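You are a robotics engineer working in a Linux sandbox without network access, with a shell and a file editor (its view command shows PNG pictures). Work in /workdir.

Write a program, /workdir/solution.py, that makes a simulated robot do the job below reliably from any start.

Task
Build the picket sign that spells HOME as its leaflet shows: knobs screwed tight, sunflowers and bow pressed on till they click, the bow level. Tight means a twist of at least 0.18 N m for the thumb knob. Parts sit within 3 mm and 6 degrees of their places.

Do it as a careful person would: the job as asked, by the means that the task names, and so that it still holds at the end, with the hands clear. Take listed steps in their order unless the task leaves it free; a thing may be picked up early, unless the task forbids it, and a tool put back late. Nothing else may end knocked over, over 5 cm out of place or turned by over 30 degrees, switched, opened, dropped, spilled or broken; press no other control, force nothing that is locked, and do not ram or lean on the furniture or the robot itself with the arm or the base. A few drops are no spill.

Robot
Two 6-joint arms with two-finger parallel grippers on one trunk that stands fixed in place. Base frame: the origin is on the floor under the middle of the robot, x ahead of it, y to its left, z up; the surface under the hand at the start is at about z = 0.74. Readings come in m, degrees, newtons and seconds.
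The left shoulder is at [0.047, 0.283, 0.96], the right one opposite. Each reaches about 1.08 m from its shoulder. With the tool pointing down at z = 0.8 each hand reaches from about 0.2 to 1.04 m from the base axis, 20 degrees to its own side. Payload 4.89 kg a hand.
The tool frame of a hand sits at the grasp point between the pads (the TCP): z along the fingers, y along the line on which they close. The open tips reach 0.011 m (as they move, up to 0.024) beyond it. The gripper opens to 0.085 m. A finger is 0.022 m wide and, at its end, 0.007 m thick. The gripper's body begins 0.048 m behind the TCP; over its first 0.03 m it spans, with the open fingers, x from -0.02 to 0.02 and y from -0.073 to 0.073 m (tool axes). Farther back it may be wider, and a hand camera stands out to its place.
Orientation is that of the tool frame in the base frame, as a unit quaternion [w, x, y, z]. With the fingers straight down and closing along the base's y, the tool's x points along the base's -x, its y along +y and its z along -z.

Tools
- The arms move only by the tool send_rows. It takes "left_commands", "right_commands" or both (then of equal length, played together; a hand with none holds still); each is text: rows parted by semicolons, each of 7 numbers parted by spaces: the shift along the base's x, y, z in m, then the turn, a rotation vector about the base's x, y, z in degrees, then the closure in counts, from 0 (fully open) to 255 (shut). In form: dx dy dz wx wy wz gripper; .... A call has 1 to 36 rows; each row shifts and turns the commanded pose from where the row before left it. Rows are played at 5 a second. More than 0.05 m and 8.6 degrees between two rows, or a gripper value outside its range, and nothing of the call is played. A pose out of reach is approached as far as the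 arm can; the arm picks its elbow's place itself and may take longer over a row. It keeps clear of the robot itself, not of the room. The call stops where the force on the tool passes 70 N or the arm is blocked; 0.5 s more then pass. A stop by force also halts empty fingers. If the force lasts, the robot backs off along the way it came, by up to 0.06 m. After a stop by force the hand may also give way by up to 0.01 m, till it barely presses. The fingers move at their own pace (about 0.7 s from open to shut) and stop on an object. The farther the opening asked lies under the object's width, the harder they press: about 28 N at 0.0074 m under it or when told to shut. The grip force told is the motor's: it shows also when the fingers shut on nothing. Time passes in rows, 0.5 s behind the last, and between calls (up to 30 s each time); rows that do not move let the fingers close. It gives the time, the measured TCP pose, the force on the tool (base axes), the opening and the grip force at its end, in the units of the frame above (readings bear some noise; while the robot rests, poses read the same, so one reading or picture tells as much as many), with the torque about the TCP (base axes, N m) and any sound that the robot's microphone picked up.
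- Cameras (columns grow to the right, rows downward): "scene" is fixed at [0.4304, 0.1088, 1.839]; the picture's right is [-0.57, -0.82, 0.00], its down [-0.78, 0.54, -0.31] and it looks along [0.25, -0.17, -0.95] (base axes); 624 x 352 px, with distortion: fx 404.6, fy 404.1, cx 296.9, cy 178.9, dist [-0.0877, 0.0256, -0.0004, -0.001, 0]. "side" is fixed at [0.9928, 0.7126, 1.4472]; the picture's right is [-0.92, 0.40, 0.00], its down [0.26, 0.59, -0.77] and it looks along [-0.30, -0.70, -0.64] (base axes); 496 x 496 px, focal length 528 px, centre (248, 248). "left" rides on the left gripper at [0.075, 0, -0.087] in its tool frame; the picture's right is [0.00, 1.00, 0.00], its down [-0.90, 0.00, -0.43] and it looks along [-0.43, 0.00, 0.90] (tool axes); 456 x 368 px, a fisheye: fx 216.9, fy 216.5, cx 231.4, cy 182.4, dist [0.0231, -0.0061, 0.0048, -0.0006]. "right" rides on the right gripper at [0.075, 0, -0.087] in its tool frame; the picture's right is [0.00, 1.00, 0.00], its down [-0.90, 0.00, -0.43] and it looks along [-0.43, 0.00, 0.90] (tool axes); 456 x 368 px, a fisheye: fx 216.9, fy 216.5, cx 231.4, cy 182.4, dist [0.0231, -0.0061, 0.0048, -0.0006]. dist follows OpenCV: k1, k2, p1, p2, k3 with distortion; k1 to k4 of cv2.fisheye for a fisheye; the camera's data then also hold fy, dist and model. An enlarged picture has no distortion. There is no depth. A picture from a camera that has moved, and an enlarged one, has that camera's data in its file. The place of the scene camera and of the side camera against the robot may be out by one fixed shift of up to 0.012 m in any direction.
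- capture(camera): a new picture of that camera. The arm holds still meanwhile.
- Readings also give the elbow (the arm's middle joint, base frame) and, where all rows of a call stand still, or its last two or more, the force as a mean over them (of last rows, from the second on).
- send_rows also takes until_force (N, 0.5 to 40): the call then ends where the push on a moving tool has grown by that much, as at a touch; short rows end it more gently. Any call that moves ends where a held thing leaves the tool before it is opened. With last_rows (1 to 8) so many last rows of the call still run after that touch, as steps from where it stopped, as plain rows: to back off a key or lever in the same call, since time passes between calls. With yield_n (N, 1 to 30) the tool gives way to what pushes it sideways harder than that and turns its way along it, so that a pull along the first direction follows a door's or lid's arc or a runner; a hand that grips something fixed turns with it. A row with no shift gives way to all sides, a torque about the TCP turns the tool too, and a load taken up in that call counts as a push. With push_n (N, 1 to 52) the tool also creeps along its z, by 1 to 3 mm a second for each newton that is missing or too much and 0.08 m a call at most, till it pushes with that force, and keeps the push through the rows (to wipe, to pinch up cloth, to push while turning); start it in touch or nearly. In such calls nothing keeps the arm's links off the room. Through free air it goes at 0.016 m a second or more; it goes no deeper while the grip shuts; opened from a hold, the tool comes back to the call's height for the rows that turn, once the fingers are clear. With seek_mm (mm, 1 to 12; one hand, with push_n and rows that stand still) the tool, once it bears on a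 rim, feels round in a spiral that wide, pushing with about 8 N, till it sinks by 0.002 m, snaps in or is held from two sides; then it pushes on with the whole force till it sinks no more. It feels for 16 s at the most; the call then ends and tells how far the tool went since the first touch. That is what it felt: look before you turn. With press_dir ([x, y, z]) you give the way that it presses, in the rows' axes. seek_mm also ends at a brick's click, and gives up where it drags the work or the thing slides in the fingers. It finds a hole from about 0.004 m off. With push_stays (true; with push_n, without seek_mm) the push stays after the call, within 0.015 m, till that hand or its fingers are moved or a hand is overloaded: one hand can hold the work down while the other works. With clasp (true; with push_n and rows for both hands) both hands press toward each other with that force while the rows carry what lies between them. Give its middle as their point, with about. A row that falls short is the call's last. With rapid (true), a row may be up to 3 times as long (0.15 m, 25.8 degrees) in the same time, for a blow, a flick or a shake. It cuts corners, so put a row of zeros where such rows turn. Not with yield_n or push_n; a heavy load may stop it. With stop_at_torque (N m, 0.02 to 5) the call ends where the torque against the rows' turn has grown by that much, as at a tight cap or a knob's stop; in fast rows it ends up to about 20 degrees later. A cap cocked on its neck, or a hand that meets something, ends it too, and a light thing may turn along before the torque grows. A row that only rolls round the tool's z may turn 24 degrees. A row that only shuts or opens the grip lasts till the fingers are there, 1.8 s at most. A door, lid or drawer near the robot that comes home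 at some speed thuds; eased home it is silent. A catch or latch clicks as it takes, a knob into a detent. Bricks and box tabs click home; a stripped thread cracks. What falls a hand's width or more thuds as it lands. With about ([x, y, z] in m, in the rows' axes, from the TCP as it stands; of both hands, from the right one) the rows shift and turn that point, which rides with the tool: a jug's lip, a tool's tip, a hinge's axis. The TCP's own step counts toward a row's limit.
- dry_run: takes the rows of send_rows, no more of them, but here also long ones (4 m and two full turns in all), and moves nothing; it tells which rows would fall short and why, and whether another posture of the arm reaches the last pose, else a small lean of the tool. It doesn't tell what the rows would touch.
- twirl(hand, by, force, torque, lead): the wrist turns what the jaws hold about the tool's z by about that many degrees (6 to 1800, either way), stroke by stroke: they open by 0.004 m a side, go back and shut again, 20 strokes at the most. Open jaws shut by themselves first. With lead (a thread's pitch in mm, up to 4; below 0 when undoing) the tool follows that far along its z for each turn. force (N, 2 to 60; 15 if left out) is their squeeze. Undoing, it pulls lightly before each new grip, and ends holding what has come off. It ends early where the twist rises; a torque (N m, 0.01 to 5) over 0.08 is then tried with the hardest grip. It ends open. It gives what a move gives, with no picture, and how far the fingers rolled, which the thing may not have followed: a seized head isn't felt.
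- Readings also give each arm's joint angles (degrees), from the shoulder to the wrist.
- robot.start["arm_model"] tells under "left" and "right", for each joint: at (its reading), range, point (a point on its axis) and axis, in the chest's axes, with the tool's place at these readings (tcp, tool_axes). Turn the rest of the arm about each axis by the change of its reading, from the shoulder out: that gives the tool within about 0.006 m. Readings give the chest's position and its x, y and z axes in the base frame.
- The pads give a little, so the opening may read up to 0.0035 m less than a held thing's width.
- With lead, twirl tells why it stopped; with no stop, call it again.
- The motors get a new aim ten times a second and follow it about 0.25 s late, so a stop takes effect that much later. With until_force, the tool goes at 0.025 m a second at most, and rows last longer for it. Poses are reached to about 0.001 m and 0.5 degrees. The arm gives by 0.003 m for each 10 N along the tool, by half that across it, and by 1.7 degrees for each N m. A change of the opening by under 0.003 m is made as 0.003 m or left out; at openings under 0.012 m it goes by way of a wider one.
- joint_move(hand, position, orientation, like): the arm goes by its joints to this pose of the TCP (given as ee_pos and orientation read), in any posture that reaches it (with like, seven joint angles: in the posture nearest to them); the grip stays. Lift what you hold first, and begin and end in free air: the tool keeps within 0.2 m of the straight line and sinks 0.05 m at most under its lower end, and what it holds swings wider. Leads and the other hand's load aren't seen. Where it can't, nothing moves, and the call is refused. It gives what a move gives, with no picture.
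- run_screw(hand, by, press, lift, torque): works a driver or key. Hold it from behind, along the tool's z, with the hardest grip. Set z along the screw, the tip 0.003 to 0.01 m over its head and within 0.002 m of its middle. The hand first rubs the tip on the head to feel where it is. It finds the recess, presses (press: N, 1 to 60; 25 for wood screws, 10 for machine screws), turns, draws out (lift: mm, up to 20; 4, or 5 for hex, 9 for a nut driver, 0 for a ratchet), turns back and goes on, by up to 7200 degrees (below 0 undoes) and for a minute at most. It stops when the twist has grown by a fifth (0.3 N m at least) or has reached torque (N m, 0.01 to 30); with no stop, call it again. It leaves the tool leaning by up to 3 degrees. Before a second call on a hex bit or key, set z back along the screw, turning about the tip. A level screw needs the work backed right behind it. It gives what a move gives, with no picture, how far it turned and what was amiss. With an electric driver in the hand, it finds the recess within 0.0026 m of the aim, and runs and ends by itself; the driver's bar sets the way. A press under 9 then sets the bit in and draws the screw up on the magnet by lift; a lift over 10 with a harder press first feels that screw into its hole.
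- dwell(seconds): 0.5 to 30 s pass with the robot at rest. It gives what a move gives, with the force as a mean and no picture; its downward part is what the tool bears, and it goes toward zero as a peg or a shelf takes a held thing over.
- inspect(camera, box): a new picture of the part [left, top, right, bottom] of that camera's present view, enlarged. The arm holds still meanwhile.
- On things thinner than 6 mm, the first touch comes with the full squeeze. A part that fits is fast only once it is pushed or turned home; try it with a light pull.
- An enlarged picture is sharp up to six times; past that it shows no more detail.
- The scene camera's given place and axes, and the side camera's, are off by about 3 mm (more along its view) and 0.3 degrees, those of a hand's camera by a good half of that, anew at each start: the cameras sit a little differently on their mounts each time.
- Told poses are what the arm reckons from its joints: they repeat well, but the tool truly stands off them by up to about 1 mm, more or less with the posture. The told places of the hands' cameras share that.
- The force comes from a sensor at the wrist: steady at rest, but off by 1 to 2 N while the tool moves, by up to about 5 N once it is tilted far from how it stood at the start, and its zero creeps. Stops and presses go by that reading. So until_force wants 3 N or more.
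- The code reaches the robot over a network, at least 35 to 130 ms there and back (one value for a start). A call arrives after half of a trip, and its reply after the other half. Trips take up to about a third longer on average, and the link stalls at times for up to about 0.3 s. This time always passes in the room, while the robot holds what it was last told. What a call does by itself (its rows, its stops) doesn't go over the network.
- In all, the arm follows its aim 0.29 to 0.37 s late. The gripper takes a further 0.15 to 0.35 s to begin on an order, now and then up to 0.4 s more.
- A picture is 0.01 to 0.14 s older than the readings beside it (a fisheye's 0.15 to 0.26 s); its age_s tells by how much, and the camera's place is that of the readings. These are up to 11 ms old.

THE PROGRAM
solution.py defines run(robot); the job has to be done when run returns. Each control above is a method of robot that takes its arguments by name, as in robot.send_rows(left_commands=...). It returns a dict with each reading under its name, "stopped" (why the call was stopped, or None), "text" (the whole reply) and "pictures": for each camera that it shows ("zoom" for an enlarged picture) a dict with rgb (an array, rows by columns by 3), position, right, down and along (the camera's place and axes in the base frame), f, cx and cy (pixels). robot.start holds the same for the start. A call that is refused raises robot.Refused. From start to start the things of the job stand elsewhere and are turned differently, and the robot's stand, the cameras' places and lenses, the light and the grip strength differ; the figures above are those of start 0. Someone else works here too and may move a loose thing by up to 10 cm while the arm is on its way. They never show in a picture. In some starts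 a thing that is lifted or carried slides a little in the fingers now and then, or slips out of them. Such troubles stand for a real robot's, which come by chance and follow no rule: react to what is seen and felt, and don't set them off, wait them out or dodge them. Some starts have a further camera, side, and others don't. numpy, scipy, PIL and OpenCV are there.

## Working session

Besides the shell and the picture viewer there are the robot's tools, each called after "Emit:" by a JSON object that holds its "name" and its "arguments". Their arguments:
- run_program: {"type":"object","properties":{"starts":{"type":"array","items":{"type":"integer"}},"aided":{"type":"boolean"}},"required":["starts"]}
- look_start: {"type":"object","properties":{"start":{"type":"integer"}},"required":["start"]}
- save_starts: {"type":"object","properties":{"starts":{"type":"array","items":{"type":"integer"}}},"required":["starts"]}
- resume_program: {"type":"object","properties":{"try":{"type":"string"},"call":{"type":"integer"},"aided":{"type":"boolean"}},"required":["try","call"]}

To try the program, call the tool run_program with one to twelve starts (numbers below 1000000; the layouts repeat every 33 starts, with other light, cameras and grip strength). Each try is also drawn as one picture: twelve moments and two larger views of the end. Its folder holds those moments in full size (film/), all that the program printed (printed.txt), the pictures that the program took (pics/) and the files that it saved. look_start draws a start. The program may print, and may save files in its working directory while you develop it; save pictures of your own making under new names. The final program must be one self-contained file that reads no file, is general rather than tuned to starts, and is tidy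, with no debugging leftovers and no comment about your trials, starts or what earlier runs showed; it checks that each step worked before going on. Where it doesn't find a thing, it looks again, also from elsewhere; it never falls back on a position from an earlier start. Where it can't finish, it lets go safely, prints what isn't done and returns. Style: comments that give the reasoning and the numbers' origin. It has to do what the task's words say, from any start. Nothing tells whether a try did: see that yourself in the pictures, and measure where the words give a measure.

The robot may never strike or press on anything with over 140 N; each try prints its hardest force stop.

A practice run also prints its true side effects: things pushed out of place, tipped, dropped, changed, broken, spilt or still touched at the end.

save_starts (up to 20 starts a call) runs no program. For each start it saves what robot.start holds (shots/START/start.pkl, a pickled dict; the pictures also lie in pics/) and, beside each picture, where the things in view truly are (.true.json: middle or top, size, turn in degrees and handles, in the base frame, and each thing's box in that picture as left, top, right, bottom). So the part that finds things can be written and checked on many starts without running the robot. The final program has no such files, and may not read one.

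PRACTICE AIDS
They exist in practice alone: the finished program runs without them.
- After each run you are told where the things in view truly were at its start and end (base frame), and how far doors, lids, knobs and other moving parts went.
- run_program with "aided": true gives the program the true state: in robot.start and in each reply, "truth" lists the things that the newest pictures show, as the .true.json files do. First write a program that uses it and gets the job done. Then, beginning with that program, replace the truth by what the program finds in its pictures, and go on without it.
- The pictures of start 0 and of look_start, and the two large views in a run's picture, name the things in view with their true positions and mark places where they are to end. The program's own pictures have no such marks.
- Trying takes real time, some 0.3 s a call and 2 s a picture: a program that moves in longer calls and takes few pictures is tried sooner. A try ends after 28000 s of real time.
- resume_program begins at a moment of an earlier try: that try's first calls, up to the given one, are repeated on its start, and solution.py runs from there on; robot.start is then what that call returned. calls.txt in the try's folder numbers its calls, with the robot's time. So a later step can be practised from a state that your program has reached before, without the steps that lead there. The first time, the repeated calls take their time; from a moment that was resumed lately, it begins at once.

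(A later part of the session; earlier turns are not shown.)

```bash
cd /workdir && cat src/60_scene.py
```

```text
# ---------------------------------------------------------------- what lies where

WIDE = (12, 9, 6, 4, 3, 2, 2, 1.4, 1, 1)  # search widths (mm) from a rough guess
CLOSE = (3, 2, 1.4, 1, 1)  # and from a good one
FINE = (1.4, 1, 0.7, 0.5, 0.5)  # and in a close-up
FLAT = (15, 15, 6, 0.2, 0.2, 20)  # spreads of a part that lies flat
FREE = (15, 15, 15, 25, 25, 20)  # of one that leans on something
UPRIGHT = (8, 8, 1, 0.2, 0.2, 20)  # of a small one whose height is known
LEANING = (5, 5, 5, 15, 15, 15)  # of a small one whose lean is roughly known
STILL = (0.1,) * 6  # and of one whose pose is only to be tested

# Turns from which the search for a small part's pose starts; knobs and sunflowers rest at about 50.
ROUND_TUMBLES = [rot(rot_z(turn)[0] * lean) for lean, step in ((20, 90), (50, 45), (90, 45), (165, 90))
                 for turn in range(0, 360, step)]
BOW_TUMBLES = [rot([pitch, 0, 0]) @ rot([0, roll, 0])
               for pitch in (-15, 0, 15) for roll in range(-135, 181, 45)]


class Unfinished(Exception):
    """The job can't go on; the text says why."""


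def coverage(view, part, others=()):
    """The share of the part's place in a picture that has the part's colours."""
    spread = np.random.default_rng(0)
    corners = part.model.solids[0].corners
    pairs = corners[spread.integers(len(corners), size=(400, 2))]
    share = spread.random((400, 1))
    points = pairs[:, 0] * share + pairs[:, 1] * (1 - share)
    points = carry(part.pose, 0.9 * points + 0.1 * corners.mean(0))
    pixels = view.project(points)
    seen = view.inside(pixels) & ~view.blocked(points, view.gripper + list(others))
    if np.count_nonzero(seen) < 20:
        return 0.0
    columns, rows = np.round(pixels[seen]).astype(int).T
    classes = colour_classes(view.paint[rows, columns])
    return float(np.any([classes[name] for name in FOOTPRINTS[part.kind][0]], 0).mean())


def bore_evidence(views, pose):
    """From -1 to 1: whether a hole shows under a small part, in the pictures that face its foot.

    A hole has under a fifth of its rim's brightness; the bow's tartan keeps over half in green.
    """
    foot, votes = pose @ frame(axes=rot([180, 0, 0])), []
    for view in views:
        if angle(foot[:3, 2], view.eye - foot[:3, 3]) < 70:
            fit = fit_pose(BORE, foot, [view], (1.4, 1, 0.7), (1, 1) + STILL[2:])
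            rings = carry(fit.pose, [ring(1.6, 0), ring(4.4, 0)])
            hole, rim = np.median(view.colours(view.project(rings))[..., 1], axis=1)
            note('        bore %.2f %.2f' % (fit.share, hole / rim), level=2)  #DEV
            votes += [1 if fit.share > 0.6 and hole < 0.45 * rim else -1] if fit.count else []
    return np.mean(votes) if votes else 0.0


def face_colours(views, pose, height, half=24):
    """A plaque's face as the pictures show it, at a millimetre a cell."""
    steps = np.arange(-half, half + 1)
    points = carry(pose, np.stack(np.broadcast_arrays(steps[:, None], steps[None], height), -1) * MM)
    return np.mean([cv2.remap(view.paint, view.project(points).astype(np.float32), None,
                              cv2.INTER_LINEAR) for view in views], 0)


def read_plaque(views, pose):
    """Which plaque this is and which way is up: the name and the pose turned to match."""
    turns = [pose @ frame(axes=rot_z(turn)) for turn in (0, 90, 180, 270)]
    leafy = colour_classes(face_colours(views, pose, 22))
    if np.mean(leafy['leaf'] | leafy['green']) > 0.25:
        # The post is bare wood, the only thing on the wreath that is redder than the board's shade.
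        spot = frame((POST_X * MM, 0, 0))
        redness = [face_colours(views, turned @ spot, POST_SHOULDER, 4)[..., 0].mean()
                   for turned in turns]
        note('      wreath', np.array(redness))  #DEV
        return 'wreath', turns[int(np.argmax(redness))]
    scores = {}
    for letter, corners in LETTERS.items():
        stencil = np.zeros((43, 43), np.float32)
        cv2.fillPoly(stencil, [np.round((np.array(corners)[:, ::-1] + 21) * 2).astype(np.int32)], 1,
                     shift=1)
        for index, turned in enumerate(turns):
            face = face_colours(views, turned, 16)[..., 2]
            scores[letter, index] = cv2.matchTemplate(face, stencil, cv2.TM_CCOEFF_NORMED).max()
    letter, index = max(scores, key=scores.get)
    note('      letters', {l: round(float(max(v for k, v in scores.items() if k[0] == l)), 2) for l in LETTERS})  #DEV
    return (letter, turns[index]) if scores[letter, index] > 0.5 else ('plaque', pose)


class Scene:
    """The robot's picture of the table, and the looking and travelling that keep it true."""

    def __init__(self, robot):
        self.robot = robot
        self.arms = [Arm(robot, 'left'), Arm(robot, 'right')]
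        self.room, self.back = None, None
        self.loose, self.mounted = [], []
        self.beds = []  # the kind and the pose of each part as it was first seen

    def others(self, part=None):
        """The bodies of everything but this part."""
        parts = [self.back] + self.loose + self.mounted
        return [body for other in parts if other is not part for body in other.bodies]

    # ---- getting about

    @staticmethod
    def berth(arm):
        """Where an arm waits: drawn back, and as far to its side as the room allows."""
        return arm.nearest(frame([0.42, 0.52 * arm.sense, 1.02], DOWN))

    def park(self, arm):
        if np.linalg.norm((arm.pose - self.berth(arm))[:3, 3]) > 0.02:
            self.go(arm, self.berth(arm))

    @staticmethod
    def extent(arm, pose):
        """Points on the hand and on what it holds, with the tool at a pose."""
        held = [carry(pose @ arm.load.hold, arm.load.part.model.corners)] if arm.load else []
        return np.vstack([hand_at(pose, arm.opening)] + held)

    def off_leaflet(self, arm, pose):
        return clearance(self.extent(arm, pose), self.room.leaflet if self.room else [])

    def standoff(self, arm, pose, margin=0.02):
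        """A pose to look from: this one, drawn back till it is in reach and off the leaflet."""
        pose = arm.nearest(pose)
        for _ in range(40):
            if self.off_leaflet(arm, pose) > margin:
                break
            pose = arm.nearest(shifted(pose, -0.01 * self.room.leaflet[0][1][:3, 0]))
        return pose

    def go(self, arm, goal):
        """Up, across and down; round the leaflet's front if it is near.

        A part is carried low and slowly, 25 mm over the tallest thing, so that a fall does little.
        """
        held = arm.load and arm.load.part
        tallest = max([FACE_Z + PEG_TOP * MM] + [part.corners[:, 2].max()
                                                 for part in self.loose + self.mounted if part is not held])
        hanging = max(pose[2, 3] - self.extent(arm, pose)[:, 2].min()
                      for pose in arm.path(arm.pose, goal, 1)[::3] + [goal])
        height = tallest + hanging + (0.025 if held else 0.04)
        start, end = (arm.nearest(shifted(pose, UP * max(0, height - pose[2, 3])))
                      for pose in (arm.pose, goal))
        route = [start, end]
        if min(self.off_leaflet(arm, pose) for pose in arm.path(start, end, 0.02)) < 0.012:
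            foot = self.room.leaflet[0][1]
            # 0.13 m in front of the foot, the hand and its camera can spin freely.
            route[1:1] = [arm.nearest(shifted(pose, -foot[:3, 0] * max(
                0, carry(inverse(foot), pose[:3, 3])[0] + 0.13))) for pose in (start, end)]
        stopped = arm.move(*route, goal, step=0.03 if arm.load else 0.045)
        if LEFT_THE_TOOL in stopped:  # late news of a part that is already known to be gone
            self.go(arm, goal)
        elif stopped:
            raise Unfinished(f'the {arm.side} arm met something on its way')

    def other(self, arm):
        return self.arms[arm is self.arms[0]]

    def travel(self, arm, goal):
        """Bring one arm to a pose, with the other one out of its way."""
        self.park(self.other(arm))
        self.go(arm, goal)

    def arm_for(self, part):
        return self.arms[int(part.middle[1] < self.back.pose[1, 3])]

    # ---- finding the parts

    def sweep(self, x, spin):
        """Whole pictures from along the table, each arm taking its half."""
        views = []
        for arm in self.arms:
            own = []
            for out in np.array([0.08, 0.27, 0.46]) * arm.sense - 0.04:
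                self.travel(arm, arm.nearest(frame([x, out, 1.03], rot_z(spin * arm.sense) @ DOWN)))
                own.append(arm.picture())
                if self.room is None:
                    arm.bound = max(arm.bound, Room(own).bound(arm.sense))
            views += own
        return views

    def survey(self):
        """Find the fixed things and all parts that aren't mounted yet."""
        views = []
        for attempt in range(3):
            # First from over the middle; then from the near edge, where the floor is no backdrop.
            near = self.room.table[:, 0].min() if self.room else 0.45
            views += self.sweep(*[(0.72, 90), (near + 0.05, 0), (near + 0.2, 0)][attempt])
            if self.room is None:
                room = Room(views)
                if room.board is None or (not room.leaflet and attempt < 2):
                    continue
                self.room = room
                for arm in self.arms:
                    arm.bound = room.bound(arm.sense)
            missing = self.take_stock(views)
            if not missing:
                return
        if self.back is None:
            raise Unfinished("the sign's back wasn't found")
        # What isn't on the table may have fallen onto the sign.
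        for arm, kind in itertools.product(self.arms, missing):
            part = Part(kind, shifted(self.back.pose, [0, 0.07 * arm.sense, 0]))
            if (sum(other.kind == kind for other in self.loose + self.mounted) < KIT[kind]
                    and self.refind(part, self.overlook(arm, part))):
                self.loose.append(part)

    def take_stock(self, views):
        """List the loose parts; returns the kinds of which some are missing."""
        plan = Plan(views, self.room.table.min(0), self.room.table.max(0), 0.002, room=self.room)
        known = self.mounted + [self.back] if self.back else []
        for part in known:
            plan.open &= ~plan.area(part.surround(0.004))
        self.loose, missing = [], []
        for kind, count in KIT.items():
            count -= sum(part.kind == kind for part in known)
            matches = plan.search(FOOTPRINTS[kind], count) if count else []
            if len(matches) < count:
                missing.append(kind)
            note('  stock', kind, [(round(float(s), 2), (p[:2] * 1000).round().tolist(), float(h)) for s, p, h in matches])  #DEV
            for _, place, turn in matches:
                part = Part(kind, frame(place - UP * TOPS[kind] * MM, rot_z(turn)))
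                if kind == 'back':
                    self.back = part
                else:
                    self.loose.append(part)
        return missing

    # ---- keeping track of the sign

    def calibrate(self, arm):
        """Fit the camera's mount and the back's pose to views from all round the back."""
        for _ in range(3):
            views = []
            bearing = arm.posture(frame(self.back.middle, DOWN)).bearing
            for spin, pitch in ((0, 0), (75, 0), (150, 0), (0, 20), (-75, 0), (-150, 0)):
                axes = rot_z(spin + bearing) @ rot([0, pitch, 0]) @ DOWN
                self.travel(arm, self.standoff(arm, frame(self.back.middle - 0.13 * axes[:, 2], axes)))
                views.append(arm.picture(self.back.surround(0.01)))
            pose = fit_pose(BACK, self.back.pose, views, WIDE[:5], FLAT).pose
            mount, pose = fit_mount(BACK, pose, views, FACE_Z)
            shares = [fit_pose(BACK, pose, [view], (1,), STILL).share for view in views]
            note('calibrated', arm.side, mount[:3, 3] * 1000, rotvec(mount[:3, :3]), show(pose), np.array(shares))  #DEV
            if min(shares) > 0.4 * max(shares) > 0.12:  # it lay still for all of them
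                break
            self.find_sign(arm)
        else:
            raise Unfinished("the sign's back couldn't be measured")
        # The brass hanger marks the sign's top: it is yellower than the board on the other side.
        ends = alike(pose, BARE_PLAQUE)
        blues = [np.mean([view.paint[tuple(np.round(pixel[::-1]).astype(int))][1] for view in views
                          for pixel in view.project(carry(end, HANGER)) if view.inside(pixel)])
                 for end in ends]
        note('    hanger', np.array(blues))  #DEV
        arm.mount, self.back.pose = mount, ends[int(np.argmin(blues))]

    def move_sign(self, pose):
        self.back.pose = frame(np.r_[pose[:2, 3], FACE_Z], rot_z(heading(pose)))
        for part in self.mounted:
            part.pose = self.back.pose @ part.seat

    def fit_sign(self, views, guess):
        self.move_sign(guess)
        riders = [(part.model, part.pose, self.others(part))
                  for part in self.mounted if part.model in (PICKET, RAIL)]
        return fit_pose(BACK, guess, views, (3, 2, 2, 1.4, 1.4), (3, 3, 0.1, 0.02, 0.02, 1.5),
                        self.others(self.back), riders=riders)

    def search_sign(self, views, near):
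        """The best fit round some poses. A wide search would take a shadow's edge for the back's,
        so several narrow ones are made."""
        steps = itertools.product((-5, 0, 5), (-5, 0, 5), (-2.5, 0, 2.5))
        fit = max((self.fit_sign(views, pose @ frame((x * MM, y * MM, 0), rot_z(turn)))
                   for (x, y, turn), pose in itertools.product(steps, near)),
                  key=lambda fit: fit.share)
        note('    sign search', (fit.pose - near[0])[:3, 3] * 1000, 'turn %.2f' % (heading(fit.pose) - heading(near[0])), 'share %.2f' % fit.share, fit.count)  #DEV
        return fit

    def follow_sign(self, views):
        """Keep track of the sign, which slides a little as it is worked on; False if it is gone."""
        before = self.back.pose
        fit = self.fit_sign(views, before)
        note('    sign', [v.number for v in views], (fit.pose - before)[:3, 3] * 1000, 'turn %.2f' % (heading(fit.pose) - heading(before)), 'share %.2f' % fit.share, fit.count)  #DEV
        if fit.share < 0.38:
            fit = self.search_sign(views, [before])
        self.move_sign(fit.pose if fit.share > 0.3 else before)
        return fit.share > 0.3

    def find_sign(self, arm):
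        """Search for the sign from three sides, as someone may have moved it by up to 0.1 m."""
        views, before = [], self.back.pose
        for offset in ([0, 0.12, 0.22], [0.1, 0, 0.22], [0, -0.12, 0.22]):
            self.travel(arm, self.standoff(arm, frame(before[:3, 3] + offset, DOWN)))
            views.append(arm.picture())
        plan = Plan(views, before[:2, 3] - 0.28, before[:2, 3] + 0.28, 0.002, room=self.room)
        for part in self.loose:
            if not (arm.load and arm.load.part is part):
                plan.open &= ~plan.area(part.corners, 0.003)
        corners = np.vstack([part.corners for part in [self.back] + self.mounted])
        corners = carry(inverse(before), corners)[:, :2] / MM
        footprint = (SIGN_COLOURS, [corners[ConvexHull(corners).vertices]],
                     heading(before) + np.arange(-90, 90, 2), 0.3)
        found = [frame(place, rot_z(turn)) for _, place, turn in plan.search(footprint, 1)]
        note('    FIND SIGN', [show(pose) for pose in found])  #DEV
        fit = self.search_sign(views, found + [before])
        self.move_sign(fit.pose if fit.share > 0.2 else before)
        if fit.share <= 0.2:
            raise Unfinished("the sign isn't to be seen")

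    # ---- measuring a loose part

    def overlook(self, arm, part, spin=0):
        """A whole picture from over a part, with the fingers spread out of the way."""
        arm.aim_jaws(FULL_OPENING)
        self.travel(arm, self.standoff(arm, frame(part.middle + 0.16 * UP, rot_z(spin) @ DOWN)))
        return arm.picture()

    def refind(self, part, view):
        """Search a wide picture for a part, which someone may have moved by up to 0.1 m."""
        half = 0.115 + part.model.radius
        plan = Plan([view], part.middle[:2] - half, part.middle[:2] + half, 0.0015, room=self.room)
        plan.explain([other for other in [self.back] + self.mounted + self.loose if other is not part],
                     view.eye)
        matches = plan.search(FOOTPRINTS[part.kind], 1)
        note('    refind', [(round(float(s), 2), ((p - part.middle)[:2] * 1000).round().tolist(), float(h)) for s, p, h in matches])  #DEV
        for _, place, turn in matches:
            part.name = part.kind
            part.pose = frame(place - UP * TOPS[part.kind] * MM, rot_z(turn))
        return bool(matches)

    def locate(self, part, arm, spin=0):
        """Measure a loose part's pose from three sides; gives the pictures, or None if it's gone."""
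        wide = self.overlook(arm, part, spin)
        if not self.refind(part, wide):
            return None
        views, height = [wide], max(0.1, part.model.radius)
        for offset in ([-0.04, 0.06 * arm.sense, height], [0.04, -0.06 * arm.sense, height]):
            pose = frame(part.middle + rot_z(spin) @ offset, rot_z(spin) @ DOWN)
            self.travel(arm, self.standoff(arm, pose))
            views.append(arm.picture(part.surround(0.025 if self.on_sign(part) else 0.012)))
        fit = (self.tumbled_pose(part, views) if part.kind in TUMBLING
               else self.best_pose(part, views, self.first_guesses(part, wide)))
        if part.kind == 'plaque':
            part.name, part.pose = read_plaque(views[1:], fit.pose)
            fit = self.best_pose(part, views, [part.pose])
        part.pose = fit.pose
        there = all(self.shows(view, part) for view in views[1:])
        note('  located', part.name, show(part.pose), 'share %.2f' % fit.share, 'views', views[0].number, '' if there else 'NOT THERE')  #DEV
        return views if there else None

    def on_sign(self, part):
        return within(carry(self.back.pose, PANEL.corners)[:, :2], part.corners).any()

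    def first_guesses(self, part, view):
        """Poses that fit the colour match, which knows neither the height nor a plaque's way up."""
        ray = (view.eye - part.middle) / (view.eye - part.middle)[2]
        heights = (0, 0.014, 0.028, 0.042) if self.on_sign(part) else (0,)
        turns = (0, 90) if part.kind == 'plaque' else (0,)
        return [shifted(part.pose, ray * height) @ frame(axes=rot_z(turn))
                for height in heights for turn in turns]

    def shows(self, view, part):
        """Whether the part's colours and edges are where it is believed to be."""
        others = self.others(part)
        covered = coverage(view, part, others)
        share = fit_pose(part.model, part.pose, [view], (1.4,), STILL, others).share
        note('      shows', view.number, 'covered %.2f share %.2f' % (covered, share))  #DEV
        return covered > 0.15 and share > 0.22

    def best_pose(self, part, views, guesses):
        """The part's pose: flat, unless a leaning one fits clearly better."""
        model, others = part.model, self.others(part)
        level = [frame(guess[:3, 3], rot(swing(guess[:3, 2], UP)) @ guess[:3, :3]) for guess in guesses]
        flat = max((fit_pose(model, guess, views, WIDE, FLAT, others) for guess in level),
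                   key=lambda fit: fit.share)
        middle = frame(model.middle)
        guesses = guesses + [flat.pose @ middle @ frame(axes=rot(10 * way)) @ inverse(middle)
                             for way in np.vstack([np.eye(3)[:2], -np.eye(3)[:2]])
                             if part.kind != 'rail' or way[0]]
        spread = FREE if part.kind != 'rail' else FREE[:4] + (0.5, 20)  # a rail's roll hardly shows
        free = max((fit_pose(model, guess, views, WIDE, spread, others) for guess in guesses),
                   key=lambda fit: fit.share)
        note('      flat %.2f' % flat.share, show(flat.pose), 'free %.2f' % free.share, show(free.pose))  #DEV
        return flat if free.share < flat.share + 0.05 or tilt(free.pose) < 1.5 else free

    def resting_poses(self, part, view, turns):
        """Poses that fit a small part's colour match, turned so and lying on what may be under it."""
        model, ray = part.model, (view.eye - part.middle) / (view.eye - part.middle)[2]
        grounds = self.room.heights_near(part.middle)
        if self.on_sign(part):
            grounds += [FACE_Z + layers * PLANK * MM for layers in range(5)]
        for ground, turn in itertools.product(grounds, turns):
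            axes = part.pose[:3, :3] @ turn
            rise = ground - ((model.corners - model.middle) @ axes[2]).min() - part.middle[2]
            yield frame(part.middle + ray * rise, axes) @ frame(-model.middle)

    def tumbled_pose(self, part, views):
        """The pose of a small part, which may lie any way up.

        Its shadow is as large as itself, so the searches are narrow ones, from many starts.
        """
        model, others = part.model, self.others(part)

        def merit(fit):
            """A pose inside something else hides its outline, so few points make a poor fit."""
            corners = carry(fit.pose, model.corners)
            sunk = -min(self.room.over_ground(corners), clearance(corners, others) + 2 * MM) / MM
            return fit.share * min(1.0, fit.count / 120) - 0.03 * max(0.0, sunk - 1.5)

        upright = max((fit_pose(model, pose, views, WIDE[2:], UPRIGHT, others)
                       for pose in self.resting_poses(part, views[0], [np.eye(3)])), key=merit)
        turns = ROUND_TUMBLES if model.period == ROUND else BOW_TUMBLES
        fits = [fit_pose(model, pose, views, (6, 4, 3, 2, 2), LEANING, others)
                for pose in self.resting_poses(part, views[0], turns)]
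        # Upside down, a knob or the bow has much the same outline: only the hole tells.
        over = frame(model.middle, rot([0, 180, 0])) @ frame(-model.middle)
        poses = [fit.pose for fit in sorted(fits, key=merit)[-4:]]
        fits = [upright] + [fit_pose(model, pose, views, CLOSE, LEANING, others)
                            for pose in poses + [poses[-1] @ over, upright.pose @ over]]
        merits = [merit(fit) + 0.2 * bore_evidence(views[1:], fit.pose) + 0.05 * (fit is upright)
                  for fit in fits]
        note('      poses', ['%.2f@%.0f' % (m, tilt(f.pose)) for m, f in zip(merits, fits)])  #DEV
        return fits[int(np.argmax(merits))]
```

```bash
cd /workdir && cat src/70_handling.py
```

```text
# ---------------------------------------------------------------- picking up and putting down

GIVE = 0.3 * MM  # how far the arm gives along the tool for each newton
SQUEEZE = 0.0  # the opening that asks for the full grip


def lean_cost(tool):
    return lean_of(tool) / 30 + (lean_of(tool) / 28) ** 2


def failure_cost(tool, failed):
    """Poses with the pads where they have failed before are dear, the very same ones dearer."""
    return sum(2 + 1.5 * (turn_between(tool, other) < 25) for other in failed
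               if np.linalg.norm((tool - other)[:3, 3]) < 0.012
               and abs(tool[:3, 1] @ other[:3, 1]) > 0.94)


class Handling(Scene):
    """Choosing a grasp, taking a part with it and laying it down again."""

    # ---- planning

    def picks(self, part, mounting):
        """All ways to take a part where it lies, as (cost, arm, grasp), cheapest first."""
        if part.model.period == ROUND:  # turn its frame so that spin 0 closes along a level line
            axis = part.pose[:3, 2]
            level = unit(np.cross(UP, axis * [1, 1, 0] if 1 < tilt(part.pose) < 179 else [1, 0, 0]))
            across = unit(np.cross(level, axis))
            part.pose = frame(part.pose[:3, 3], np.c_[across, np.cross(axis, across), axis])
        found = []
        for grasp in grasps_of(part, mounting):
            tool = part.pose @ grasp.tool
            if grasp.slack > 0 and lean_of(tool) < 50:
                cost = (grasp.cost + grasp.faces.cost * (3 if mounting else 1) + lean_cost(tool)
                        + abs(lean_and_spin(tool[:3, :3])[1]) / 400
                        + failure_cost(tool, part.failed))
                found += [(cost + (arm is not self.arm_for(part)), arm, grasp)
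                          for arm in self.arms if self.may_go(arm, tool)]
        return sorted(found, key=lambda pick: pick[0])

    def may_go(self, arm, tool):
        """Whether an arm can work at this pose and draw back from it, clear of the parked one."""
        return (all(arm.reaches(shifted(tool, -back * tool[:3, 2])) for back in (0, 0.035))
                and arm.sense * (tool[1, 3] - self.berth(self.other(arm))[1, 3]) > 0.18)

    def rehearse(self, arm, *stations):
        """Whether the robot would take a hand down to each pose, once the other one is parked.

        Only the robot knows where an arm meets the trunk or the other arm."""
        other, goals = self.other(arm), []
        for tool in stations:
            behind = arm.nearest(shifted(tool, -0.045 * tool[:3, 2]))
            goals += [arm.nearest(shifted(behind, 0.04 * UP)), tool, behind]
        first, then = other.strides(self.berth(other)), arm.strides(*goals)
        try:
            reply = self.robot.dry_run(**other.commands(first + [np.zeros(6)] * len(then)),
                                       **arm.commands([np.zeros(6)] * len(first) + then))
        except self.robot.Refused:  # the way winds too much for one call
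            note('    REHEARSAL REFUSED')  #DEV
            return False
        if 'fall short' in reply['text']: note('      rehearsal', reply['text'])  #DEV
        return 'fall short' not in reply['text']

    def crowding(self, tool, opening, bodies, overlap=1.5 * MM):
        """A cost for how near the hand comes to things; infinite where it would hit them. The
        hand's outline is a generous one, so a little overlap is no contact yet."""
        points = hand_at(tool, opening)
        ground = self.room.over_ground(points)
        gap = min(clearance(points, bodies), clearance(points, self.room.leaflet) - 0.008)
        if ground < 0 or gap < -overlap:
            return np.inf
        return (max(0.0, 1.5 - ground / MM) + max(0.0, 4 - gap / MM)) / 1.5

    def plan(self, part, picks, goals):
        """The cheapest way to carry a part, or None; goals(grasp) gives (cost, pose) to end in."""
        best, others = Carry(None, None, None, None, np.inf), self.others(part)
        for cost, arm, grasp in picks:
            if cost >= best.cost:
                break
            tool = part.pose @ grasp.tool
            # Wide jaws forgive more; narrow ones fit between neighbours.
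            crowded, opening = min(
                (self.crowding(tool, opening, others) + extra, opening) for extra, opening in
                ((0, grasp.width + 0.016), (1, grasp.width + 0.008)))
            if cost + crowded >= best.cost:
                continue
            ends = [(cost + crowded + extra + lean_cost(goal @ grasp.tool)
                     + turn_between(goal @ grasp.tool, tool) / 400, goal) for extra, goal in goals(grasp)]
            for total, goal in sorted(ends, key=lambda end: end[0]):
                if total < best.cost and self.may_go(arm, goal @ grasp.tool):
                    total += self.crowding(goal @ grasp.tool, grasp.width + 0.004, others)
                    if total < best.cost:
                        if not self.rehearse(arm, tool, goal @ grasp.tool):
                            break
                        best = Carry(arm, grasp, opening, goal, total)
        return best

    def plan_mounting(self, part, target):
        goals = [(0, goal) for goal in alike(target, part.model)]
        return self.plan(part, self.picks(part, True), lambda grasp: goals)

    def free_spots(self, part, target):
        """Flat places to put a part down: bare table, the two lanes of the board beside the back,
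        which carry no support sticks, or where such a part lay at first. The nearest to the target
        come first."""
        others, spots = self.others(part) + self.room.leaflet, []

        def patch(margin):
            low, high = part.model.corners.min(0) - margin, part.model.corners.max(0) + margin
            return list(itertools.product(*np.linspace(low, high, 24).T[:2], [0.006]))

        wide, narrow = patch(0.012), patch(0)
        for x, y in itertools.product(np.arange(-0.13, 0.3, 0.03), np.arange(-0.57, 0.58, 0.03)):
            lane = 0.18 < abs(y) < 0.25
            pose = frame(np.r_[carry(self.back.pose, [x, y, 0])[:2], BOARD_Z if lane else TABLE_Z],
                         self.back.pose[:3, :3])
            area = carry(pose, wide)
            on_board = within(self.room.board, area)
            if ((on_board.all() and np.ptp(area[:, 1]) < 0.09 if lane else not on_board.any())
                    and within(self.room.table, area, 0.02).all() and clearance(area, others) > 0.008):
                spots.append(pose)
        for kind, pose in self.beds:
            area = carry(pose, narrow)
            # Pickets and rails rest on sticks, and evenly only if they lie square to the board.
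            square = abs(wrap(heading(pose) - heading(self.back.pose), 180)) < 6
            if (MODELS[kind] is MODELS[part.kind] and (square or part.model.radius < 0.05)
                    and within(self.room.board, area, -0.003).all()
                    and clearance(area, others) > 0.004):
                spots.append(pose)
        if part.model.period == 360:  # the wrist's stops may allow one way round only
            middle = frame(part.model.middle)
            spots += [pose @ middle @ frame(axes=rot_z(180)) @ inverse(middle) for pose in spots]
        return sorted(spots, key=lambda pose: np.linalg.norm(
            carry(pose, part.model.middle)[:2] - target[:2, 3]) + turn_between(pose, target) / 9000)

    @staticmethod
    def lay_downs(part, grasp, spot):
        """Poses in which to let a part go on a spot, with their costs. The hand can't lean more
        than 45 degrees, but a small part rights itself from a lean, and one that is upside down
        gains by being laid on its side."""
        found, spun, righting = [], rot_z(grasp.spin), TUMBLING.get(part.kind, 0)
        turns = range(0, 360, 30 if part.kind in TUMBLING else part.model.period)
        for left in {grasp.pitch - np.clip(grasp.pitch, -lean, lean) for lean in (25, 35, 45)}:
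            if left and not righting:
                continue
            tipped = frame(axes=spun @ rot([0, -left, 0]) @ spun.T)
            lowest = min(carry(tipped, part.model.corners)[:, 2].min(),
                         hand_at(tipped @ grasp.tool, grasp.width)[:, 2].min() - 1.5 * MM)
            cost = abs(left) / (12 if abs(left) <= righting else 3)
            found += [(cost, shifted(spot @ frame(axes=rot_z(turn)) @ tipped, -lowest * UP))
                      for turn in turns]
        return found

    def plan_restaging(self, part, target):
        """A way to lay a part down somewhere from where it can be mounted."""
        picks, plans = self.picks(part, False), [Carry(None, None, None, None, np.inf)]
        lying, tried = part.pose, []
        for spot in self.free_spots(part, target):
            if any(np.linalg.norm(spot - other) < 0.05 for other in tried):
                continue
            part.pose = spot
            onward = self.plan_mounting(part, target).cost
            part.pose = lying
            if onward < 5:
                tried.append(spot)
                plans.append(self.plan(part, picks, functools.partial(self.lay_downs, part, spot=spot)))
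                plans[-1].cost += onward
            if plans[-1].cost < 6 or len(tried) > 9:
                break
        return min(plans, key=lambda plan: plan.cost)

    # ---- taking

    @staticmethod
    def touch_down(arm, way, steps, force=5):
        """Move by the steps (mm) along a direction till something pushes back; short steps stop
        more gently. Tells whether something did."""
        return bool(arm.play([np.r_[way * step * MM, 0, 0, 0] for step in steps], until_force=force))

    def hover(self, arm, tool, opening):
        arm.aim_jaws(opening)
        self.travel(arm, self.standoff(arm, shifted(tool, -0.045 * tool[:3, 2]), 0.005))

    def straddle(self, arm, tool, grasp):
        """Bring the open fingers down round a part; False if they don't get deep enough."""
        way = tool[:3, 2]
        arm.settle(shifted(tool, -0.027 * way))
        touched = self.touch_down(arm, way, [4] * 5 + [2, 2, 1, 1, 1])
        short = (tool - arm.pose)[:3, 3] @ way
        if short > (min(2.5 * MM, grasp.slack + 0.5 * MM) if touched else 5 * MM):
            note('    BLOCKED', short, touched)  #DEV
            return False
        arm.settle(shifted(tool, -way * (short + MM if touched else 0)))
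        return True

    def refit(self, part, views):
        """Improve a located part's pose with a further picture; False if it has been moved."""
        if not self.shows(views[-1], part):
            note('    MOVED')  #DEV
            return False
        lean = 0.2 if tilt(part.pose) < 1 else 2
        part.pose = fit_pose(part.model, part.pose, views, CLOSE, (2, 2, 2, lean, lean, 2),
                             self.others(part)).pose
        note('    refit', show(part.pose))  #DEV
        return True

    def close_on(self, part, plan, views):
        """Go in, correcting the aim with a picture before and after, and shut the jaws."""
        arm, grasp = plan.arm, plan.grasp
        self.hover(arm, part.pose @ grasp.tool, plan.opening)
        views = views + [arm.picture(part.surround(0.008))]
        if not (self.refit(part, views) and self.straddle(arm, part.pose @ grasp.tool, grasp)
                and self.refit(part, views + [arm.picture(part.surround(0.006))])):
            return False
        aside, way = (part.pose @ grasp.tool - arm.pose)[:3, 3], arm.pose[:3, 2]
        arm.settle(shifted(arm.pose, aside - way * (aside @ way)))
        arm.jaws(SQUEEZE)
        note('    gripped', arm.opening, 'hold', show(inverse(arm.pose) @ part.pose))  #DEV
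        if -4.5 * MM < arm.opening - grasp.width < 2 * MM:  # the pads may give by 3.5 mm
            return True
        note('    WRONG WIDTH')  #DEV
        arm.jaws(plan.opening)
        return False

    def take(self, part, plan, views):
        """Pick a part up; returns the load, or None."""
        arm = plan.arm
        part.failed.append(part.pose @ plan.grasp.tool)  # till it is seen to work
        if not self.close_on(part, plan, views):
            arm.slide(-0.04 * arm.pose[:3, 2])
            return None
        hold = inverse(arm.pose) @ part.pose
        # The pads centre the part between them, while it still lies at the height it had.
        hold = shifted(hold, [0, -carry(hold, plan.grasp.centre)[1], 0])
        arm.load = load = Load(arm, part, plan.grasp, hold)
        self.look_at_load(load, (1.5, 1, 0.2, 0.3, 0.3, 2))
        if self.touch_down(arm, UP, [5] * 6, 6):  # no part weighs a newton, so it is caught
            note('    CAUGHT')  #DEV
            self.let_go(load)
            return None
        part.fast, part.failed = False, []
        return load

    def look_at_load(self, load, spread=None):
        """Measure how the part sits in the jaws; tells whether it was seen well.

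        Without a spread, it is taken for one that may have slid down or swung between the pads.
        """
        part, far = load.part, spread is None
        spread = spread or (0.5, 0.2, 2, 0.3, 1.5, 0.7)
        if part.kind == 'sunflower':  # its heart alone doesn't show a lean
            spread = spread[:3] + STILL[3:]
        part.pose = load.pose
        view = load.arm.picture(part.surround(0.005))

        def fit_from(hold):
            return fit_pose(part.model, view.tool @ hold, [view], (4,) + CLOSE, spread,
                            axes=view.tool[:3, :3])

        fit = fit_from(load.hold)
        if far and fit.share < 0.5:
            pads = frame(carry(load.hold, load.grasp.centre))
            best = max((fit_from(shifted(pads, [x, 0, z]) @ frame(axes=rot([0, pitch, 0]))
                                 @ inverse(pads) @ load.hold)
                        for x, z, pitch in itertools.product((-0.004, 0, 0.004), (0, 0.005),
                                                             (-14, -7, 0, 7, 14))),
                       key=lambda fit: fit.share)
            note('    SLID? %.2f %.2f' % (fit.share, best.share))  #DEV
            fit = best if best.share > fit.share + 0.1 else fit
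        hold, part.pose = inverse(view.tool) @ fit.pose, fit.pose
        note('    in hand', view.number, 'shift', (hold - load.hold)[:3, 3] * 1000, 'turn', rotvec(hold[:3, :3] @ load.hold[:3, :3].T), 'share %.2f' % fit.share, 'w', load.arm.opening)  #DEV
        load.hold = hold
        return fit.share > 0.25

    # ---- putting down

    @staticmethod
    def unload(arm):
        """Draw back till the tool no longer presses, or it would spring forward when opened."""
        for _ in range(4):
            if arm.force[2] > 2.5:
                arm.slide(UP * GIVE * (arm.force[2] + 1), rest=2)

    def let_go(self, load, spare=0.003):
        """Take the push off, open just enough and draw the fingers out."""
        arm = load.arm
        arm.load, load.part.pose = None, load.pose
        self.unload(arm)
        arm.jaws(load.width + spare)
        arm.slide(-0.03 * arm.pose[:3, 2], 0.01)

    def put_down(self, load, goal):
        self.travel(load.arm, shifted(load.tool_for(goal), UP * 0.03))
        self.look_at_load(load)
        if not load.arm.move(shifted(load.tool_for(goal), UP * 0.008), rest=0, until_force=6):
            self.touch_down(load.arm, -UP, [1] * 22, 4)
        self.let_go(load, 0.01)

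    def set_aside(self, load):
        """Lay a part down flat on a free place, or else where it was taken from."""
        part, others = load.part, self.others(load.part)
        note('    SET ASIDE')  #DEV
        for spot in self.free_spots(part, load.origin):
            goal = nearest_alike(spot, part.model, load.pose)
            tool = load.tool_for(goal)
            if self.may_go(load.arm, tool) and self.crowding(tool, load.width + 0.01, others) < 2:
                return self.put_down(load, goal)
        return self.put_down(load, load.origin)

    @staticmethod
    def give_up_load(arm):
        """After a slip: the part lies somewhere below the hand."""
        load, arm.load = arm.load, None
        note('    DROPPED at', show(load.pose), arm.reply['time_s'])  #DEV
        load.part.pose = frame(np.r_[load.pose[:2, 3], BOARD_Z], rot_z(heading(load.pose)))
        arm.jaws(load.width + 0.004)
```

```bash
cd /workdir && cat src/80_job.py
```

```text
# ---------------------------------------------------------------- the job

def leaflet_steps():
    """The leaflet's order: each part's name and its place (mm) on the back."""
    outer, inner = COLUMNS[::3], COLUMNS[1:3]
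    return (
        [(colour + ' picket', (0, y, 0)) for colour, y in zip(['white', 'green'] * 2, COLUMNS)]
        + [('rail', (x, 0, PLANK)) for x in ROWS[::-1]]
        + [('knob', (x, y, 2 * PLANK)) for y in outer for x in ROWS[::-1]]
        + [('sunflower', (x, y, 2 * PLANK)) for y in inner for x in ROWS[::-1]]
        + [(name, (0, y, PLANK)) for name, y in zip(['H', 'wreath', 'M', 'E'], COLUMNS)]
        + [('bow', (POST_X, COLUMNS[1], PLANK + POST_SHOULDER))])


TWIST = 0.25  # N m for a knob: the 0.18 asked for, with room for the sensor's error
CLICKING = ('sunflower', 'bow')


def has_clicked(arm):
    return 'snap' in arm.heard or 'click' in arm.heard


class Job(Handling):
    """The leaflet's steps, each checked by touch and by sight."""

    def place_of(self, spot):
        return self.back.pose @ frame(np.array(spot) * MM)

    def host_of(self, part, spot):
        """The part that this one goes onto."""
        if part.kind == 'plaque':
            return next(other for other in self.mounted if other.spot == (0, spot[1], 0))
        if part.kind == 'bow':
            return next(other for other in self.mounted if other.name == 'wreath')
        return self.back

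    # ---- putting a part on

    def look_from_above(self, load, host, seat):
        """Hold the part just over its place, a little aside so that the camera sees that place."""
        arm, grip = load.arm, GRIPS[load.part.kind]
        tool = load.tool_for(host.pose @ seat)
        inward = np.sign(tool[:3, 1] @ (arm.base - tool[:3, 3]))
        aside = tool[:3, :2] @ np.multiply(load.grasp.faces.aside, [MM, inward * MM]) * [1, 1, 0]
        self.travel(arm, self.standoff(arm, shifted(tool, aside + UP * (grip.entry + 0.045)), 0.005))
        return self.follow_sign([arm.picture(self.back.surround(0.02))])

    def look_at_host(self, load, host, seat):
        """The pose of what a part goes onto, from a close-up; None if it isn't where expected."""
        arm, part, place = load.arm, load.part, host.pose @ seat
        foot = place[:3, 3]
        if host is self.back:  # of the pegs that the part takes, the one nearest to the camera
            pegs = outline(list(itertools.product(ROWS, COLUMNS)), seat[2, 3] / MM + 3)
            foot = min((foot for foot in carry(host.pose, pegs)
                        if clearance(foot[None], part.model.at(place)) < 0),
                       key=lambda foot: np.linalg.norm(foot - (arm.pose @ arm.mount)[:3, 3]))
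        close = arm.picture(foot + UP * GRIPS[part.kind].entry + 0.014 * SIX_WAYS)
        fit = fit_pose(host.model, host.pose, [close], FINE, (1, 1, 0.05, 0.01, 0.01, 0.01),
                       self.others(host))
        note('    host', close.number, (fit.pose - host.pose)[:3, 3] * 1000, 'share %.2f' % fit.share, fit.count, 'UNSEEN' * (fit.share < 0.38))  #DEV
        return fit.pose if fit.share > 0.38 else None

    def sight(self, load, host, seat):
        """Measure both the part and what it goes onto; as one camera sees both from one pose, its
        own errors cancel.

        seat is the part's place in the host's frame. Returns the tool's pose for it, or None if
        the part can't be put on as it is held.
        """
        arm, part = load.arm, load.part
        for searched in (False, True):
            there = self.look_from_above(load, host, seat)
            if not self.look_at_load(load):
                return None
            pose = self.look_at_host(load, host, seat) if there or searched else None
            if pose is None and not searched:
                self.find_sign(arm)
            else:
                break
        tool = load.tool_for((host.pose if pose is None else pose) @ seat)
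        # A knob is turned about the tool's axis, so it has to lie on that axis.
        askew = part.kind == 'knob' and (lean_of(tool) > 3 or np.hypot(*load.hold[:2, 3]) > 2 * MM)
        crowded = self.crowding(tool, load.width, self.others(part), overlap=3 * MM) == np.inf
        if askew or crowded or not arm.reaches(tool, planning=False):
            note('    BAD HOLD', show(load.hold), arm.reaches(tool), self.crowding(tool, load.width, self.others(part)))  #DEV
            return None
        return tool

    def insert(self, load, tool):
        """Lower the part onto its pegs, feeling for them if it lands on top; tells if it is on."""
        arm, grip = load.arm, GRIPS[load.part.kind]

        def height():
            return arm.pose[2, 3] - tool[2, 3]

        tool = shifted(tool, np.array(MISS.pop(len(self.mounted), (0, 0, 0))) * MM)  #DEV
        if arm.move(shifted(tool, UP * (grip.entry + 0.012)), rest=0, until_force=8):
            note('    IN THE WAY', height())  #DEV
            return False
        arm.settle(shifted(tool, UP * (grip.entry + 0.004)))
        quick = max(0, round((grip.entry / MM - 7) / 3))
        self.touch_down(arm, -UP, [1] * 9 + [3] * quick + [1] * 10)
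        note('    down: height %.1f' % (height() * 1000), 'off', (arm.pose - tool)[:2, 3] * 1000, 'force', arm.force, bool(arm.reply['stopped']), arm.heard)  #DEV
        halfway = (grip.entry + grip.rest) / 2
        home = min(halfway, grip.rest + 2 * MM)
        if home < height() < grip.entry + MM:  # on a chamfer, or it rubs: a firmer push will do
            self.touch_down(arm, -UP, [1] * round((height() - grip.rest) / MM + 6), 9)
            note('    PUSHED: height %.1f' % (height() * 1000), 'off', (arm.pose - tool)[:2, 3] * 1000, arm.heard)  #DEV
        if height() > halfway:  # only then: on a part that is on, the spiral would drag the sign
            arm.wait(2, push_n=10, seek_mm=3, press_dir=[0, 0, -1])
            note('    SEEK: height %.1f' % (height() * 1000), 'off', (arm.pose - tool)[:2, 3] * 1000, 'force', arm.force, bool(arm.reply['stopped']), arm.heard)  #DEV
        strayed = np.linalg.norm((arm.pose - tool)[:2, 3]) > 6 * MM  # it has slid off sideways
        return has_clicked(arm) or height() < home and not strayed

    def put_on(self, load, host, seat):
        """Tells whether the part could be brought onto its pegs."""
        load.arm.heard = ''
        for _ in range(3):
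            tool = self.sight(load, host, seat)
            if tool is None:
                break
            if self.insert(load, tool):
                return True
            self.unload(load.arm)
            if self.touch_down(load.arm, UP, [2] * 14, 8):  # it is on after all, and holds
                return True
        return False

    # ---- fastening

    def screw(self, arm):
        """Run a knob down its six turns of 1 mm; tells whether it ended tight."""
        start = arm.pose[2, 3]
        for _ in range(5):
            stopped = arm.read(self.robot.twirl(hand=arm.side, by=1800, force=15, torque=TWIST,
                                                lead=1.0))['stopped']
            note('    twirl: sunk %.1f' % ((start - arm.pose[2, 3]) * 1000), 'force', arm.force, extras(arm.reply))  #DEV
            if stopped or start - arm.pose[2, 3] > 0.008:  # any deeper, the tips would meet the rail
                break
        arm.jaws(0.04)
        arm.slide(0.03 * UP, 0.01)
        return 'torque asked for' in (stopped or '')

    @staticmethod
    def press(arm, most):
        """Push down by about 3 N a step till it clicks: a sunflower takes 10 N, the bow 20 N.
        Sinking by 3 mm with no click means that the fingers slide."""
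        start = arm.pose[2, 3]
        for _ in range(20):
            if has_clicked(arm) or arm.force[2] > most or start - arm.pose[2, 3] > 3 * MM:
                break
            arm.slide(-UP * 1.5 * MM, rest=2)
        note('    press: sunk %.1f' % ((start - arm.pose[2, 3]) * 1000), 'force', arm.force, arm.heard or 'NO CLICK')  #DEV
        return has_clicked(arm)

    def fasten(self, load):
        """Finish what the part needs and leave it; tells whether it is fast."""
        if load.part.kind == 'knob':
            load.arm.load = None
            return self.screw(load.arm)
        fast = load.part.kind not in CLICKING or self.press(load.arm, 30)
        self.let_go(load)
        return fast

    def fasten_again(self, load):
        """A second go at a part that stands on its peg: grip a knob anew, or press on the top of
        the others with shut fingers, which don't slide."""
        arm, part = load.arm, load.part
        tool = load.tool_for(part.pose)
        note('    AGAIN')  #DEV
        if part.kind == 'knob':
            self.hover(arm, tool, load.width + 0.012)
            return self.straddle(arm, tool, load.grasp) and self.screw(arm)
        top = np.r_[part.pose[:2, 3], part.corners[:, 2].max() + tip_reach(0)]
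        tool = frame(top, rot_z(lean_and_spin(tool[:3, :3])[1]) @ DOWN)
        self.hover(arm, tool, 0)
        arm.settle(shifted(tool, UP * 0.008))
        self.touch_down(arm, -UP, [1] * 14)
        fast = self.press(arm, 36)
        arm.slide(0.04 * UP, 0.01)
        return fast

    def level_bow(self, load, place):
        """Turn the bow on its post till it is level."""
        arm = load.arm
        note('    LEVEL BOW')  #DEV
        tool = load.tool_for(load.part.pose)
        self.hover(arm, tool, load.width + 0.008)
        if self.straddle(arm, tool, load.grasp):
            arm.jaws(SQUEEZE)
            arm.move(load.tool_for(frame(load.part.pose[:3, 3], place[:3, :3])), until_force=10)
        self.let_go(load)

    # ---- checking

    def check(self, arm, part, host, seat):
        """Look at a part that has been put on from two sides, and set its pose to what is seen.
        Returns how far it stands over its place, or None if it isn't there."""
        part.pose = host.pose @ seat
        arm.aim_jaws(FULL_OPENING)
        axes, views = rot_z(lean_and_spin(arm.pose[:3, :3])[1]) @ DOWN, []
        for side in (1, -1):
            offset = 0.04 * side * axes[:, 1] + 0.1 * UP
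            self.go(arm, self.standoff(arm, frame(part.middle + offset, axes)))
            if not views:
                self.follow_sign([arm.picture(self.back.surround(0.02))])
                part.pose = host.pose @ seat
            views.append(arm.picture(part.surround(0.01)))
        place, others = part.pose, self.others(part)
        # The others' height has been felt; a knob's hasn't, as the fingers regrip it all the time.
        heights = (0, 0.003, 0.006) if part.kind == 'knob' else (0,)
        fits = [fit_pose(part.model, shifted(place, UP * height), views, CLOSE,
                         (2, 2, 0.05, 0.01, 0.01, 4), others) for height in heights]
        note('    check', views[0].number, (fits[0].pose - place)[:2, 3] * 1000, 'turn %.2f' % wrap(heading(fits[0].pose) - heading(place)), 'shares', np.array([f.share for f in fits]))  #DEV
        fit = max(fits, key=lambda fit: fit.share + 0.1 * (fit is fits[0]))
        if fit.share < 0.3 or np.linalg.norm((fit.pose - place)[:2, 3]) > 0.004:
            note('    NOT IN PLACE')  #DEV
            return None
        part.pose = fit.pose
        return fit.pose[2, 3] - place[2, 3]

    def mount(self, load, goal, spot):
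        """Put the held part on at the goal pose; tells whether it sits there and is fast."""
        part, arm = load.part, load.arm
        host = self.host_of(part, spot)
        seat = inverse(self.place_of(host.spot)) @ goal
        if not self.put_on(load, host, seat):
            self.set_aside(load)
            return False
        part.fast = self.fasten(load)
        height = self.check(arm, part, host, seat)
        if height is not None and (not part.fast or part.kind == 'knob' and height > 2 * MM):
            part.fast = self.fasten_again(load)
            height = self.check(arm, part, host, seat)
        for _ in range(2):
            if (part.kind == 'bow' and height is not None
                    and abs(wrap(heading(part.pose) - heading(self.back.pose), 180)) > 3):
                self.level_bow(load, host.pose @ seat)
                height = self.check(arm, part, host, seat)
        return part.fast and height is not None and height < 2 * MM

    @staticmethod
    def sits(part, place):
        """Whether a part that has been fastened is within the task's 3 mm and 6 degrees."""
        pose = nearest_alike(part.pose, part.model, place)
        turn = tilt(pose) if part.model.period == ROUND else turn_between(pose, place)
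        return part.fast and np.linalg.norm((pose - place)[:3, 3]) < 3 * MM and turn < 6

    # ---- the steps

    def next_part(self, name, target):
        """The loose part to use: of those that may be the one named, the nearest to its place."""
        fitting = [part for part in self.loose if part.name == name]
        unread = [part for part in self.loose if part.name == 'plaque' and name in (*LETTERS, 'wreath')]
        side = np.sign(carry(inverse(self.back.pose), target[:3, 3])[1].round(3))
        return min(fitting or unread, default=None, key=lambda part: (
            np.linalg.norm(part.middle - target[:3, 3]) + part.put_off - self.on_sign(part)
            - 3 * side * np.clip(part.middle[1] - self.back.pose[1, 3], -0.1, 0.1)))

    def bring(self, part, views, spot):
        """One go with a located part: mount it, or lay it so that it can be mounted next time."""
        target = self.place_of(spot)
        plan = self.plan_mounting(part, target)
        direct = True
        if plan.cost > 4:  # an awkward grasp: two easy ones may be safer
            other = self.plan_restaging(part, target)
            if other.cost + 2.5 < plan.cost or (plan.cost > 9 and other.cost < np.inf):
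                plan, direct = other, False
        if plan.cost == np.inf:  # it may be easier once its neighbours are gone, or seen anew
            note('  NO PLAN')  #DEV
            part.put_off += 1
            return False
        note('  plan', 'direct' if direct else 'RESTAGE', plan.arm.side, plan.grasp.name, 'pitch', plan.grasp.pitch, 'open %.0f' % (plan.opening * 1000), 'cost %.1f' % plan.cost, 'goal', show(plan.goal))  #DEV
        try:
            load = self.take(part, plan, views)
            if load and direct:
                return self.mount(load, plan.goal, spot)
            if load:
                self.put_down(load, plan.goal)
        except Dropped:
            self.give_up_load(plan.arm)
        return False

    def do_step(self, name, spot):
        misses = 0
        for _ in range(14):  # reading the plaques alone may take four rounds
            part = self.next_part(name, self.place_of(spot))
            views = part and self.locate(part, self.arm_for(part), (0, 45, -45)[misses % 3])
            if not views or part.name == 'plaque':
                misses += 1
                note('  MISS', misses)  #DEV
                if part is None or misses % 2 == 0:
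                    self.survey()
            elif part.name == name and (self.sits(part, self.place_of(spot))
                                        or self.bring(part, views, spot)):
                part.spot, part.seat = spot, inverse(self.back.pose) @ part.pose
                self.loose.remove(part)
                self.mounted.append(part)
                return
        raise Unfinished(f"the {name} didn't go on")

    def steps_left(self):
        done = [part.spot for part in self.mounted]
        return [(name, spot) for name, spot in leaflet_steps() if spot not in done]

    def look_over(self):
        """See the finished sign once more; a top part that has left its place is loose again."""
        for arm in self.arms:
            own = [part for part in self.mounted
                   if part.spot[1] * arm.sense > 0 and part.model not in (PICKET, RAIL)]
            points, views = np.vstack([part.surround(0.005) for part in own]), []
            arm.aim_jaws(FULL_OPENING)
            for x in (0, 0.09):
                self.travel(arm, self.standoff(arm, frame(points.mean(0) + [x, 0, 0.11], DOWN)))
                views.append(arm.picture(points))
            self.follow_sign(views)
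            for part in own:
                if not any(self.shows(view, part) for view in views):
                    note('  GONE', part.name, part.spot)  #DEV
                    self.mounted.remove(part)
                    self.loose.append(part)

    def prepare(self):
        for arm in self.arms:
            self.park(arm)
        self.survey()
        self.beds = [(part.kind, part.pose) for part in self.loose]
        for arm in self.arms[::-1]:
            self.calibrate(arm)

    def build(self):
        for _ in range(2):
            for name, spot in self.steps_left():
                checkpoint(self, '%02d' % len(self.mounted))  #DEV
                note('STEP', len(self.mounted), name, spot, 't', max(a.reply['time_s'] for a in self.arms))  #DEV
                self.do_step(name, spot)
                if len(self.mounted) == STOP: return  #DEV
            self.look_over()
            if not self.steps_left():
                return

    def withdraw(self):
        """Lay down what is still held and take both hands clear."""
        for arm in sorted(self.arms, key=lambda arm: arm.pose[2, 3]):
            try:
                if arm.load:
                    self.set_aside(arm.load)
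            except Dropped:
                self.give_up_load(arm)
            self.park(arm)


MISS, STOP = {}, 99  #DEV
def run(robot):
    robot = Counted(robot)  #DEV
    if STATE: globals()['Job'] = functools.partial(restore, blob=STATE, cls=globals()['Job'])  #DEV
    job = Job(robot)
    if STATE: job.prepare = lambda: 0  #DEV
    try:
        job.prepare()
        job.build()
    except (Unfinished, robot.Refused) as reason:
        print('Stopped:', reason)
    try:
        job.withdraw()
    except (Unfinished, robot.Refused) as reason:
        print("The hands couldn't be taken clear:", reason)
    left = [name for name, _ in job.steps_left()]
    print('Not mounted: ' + ', '.join(left) if left else 'The sign is finished.')
```

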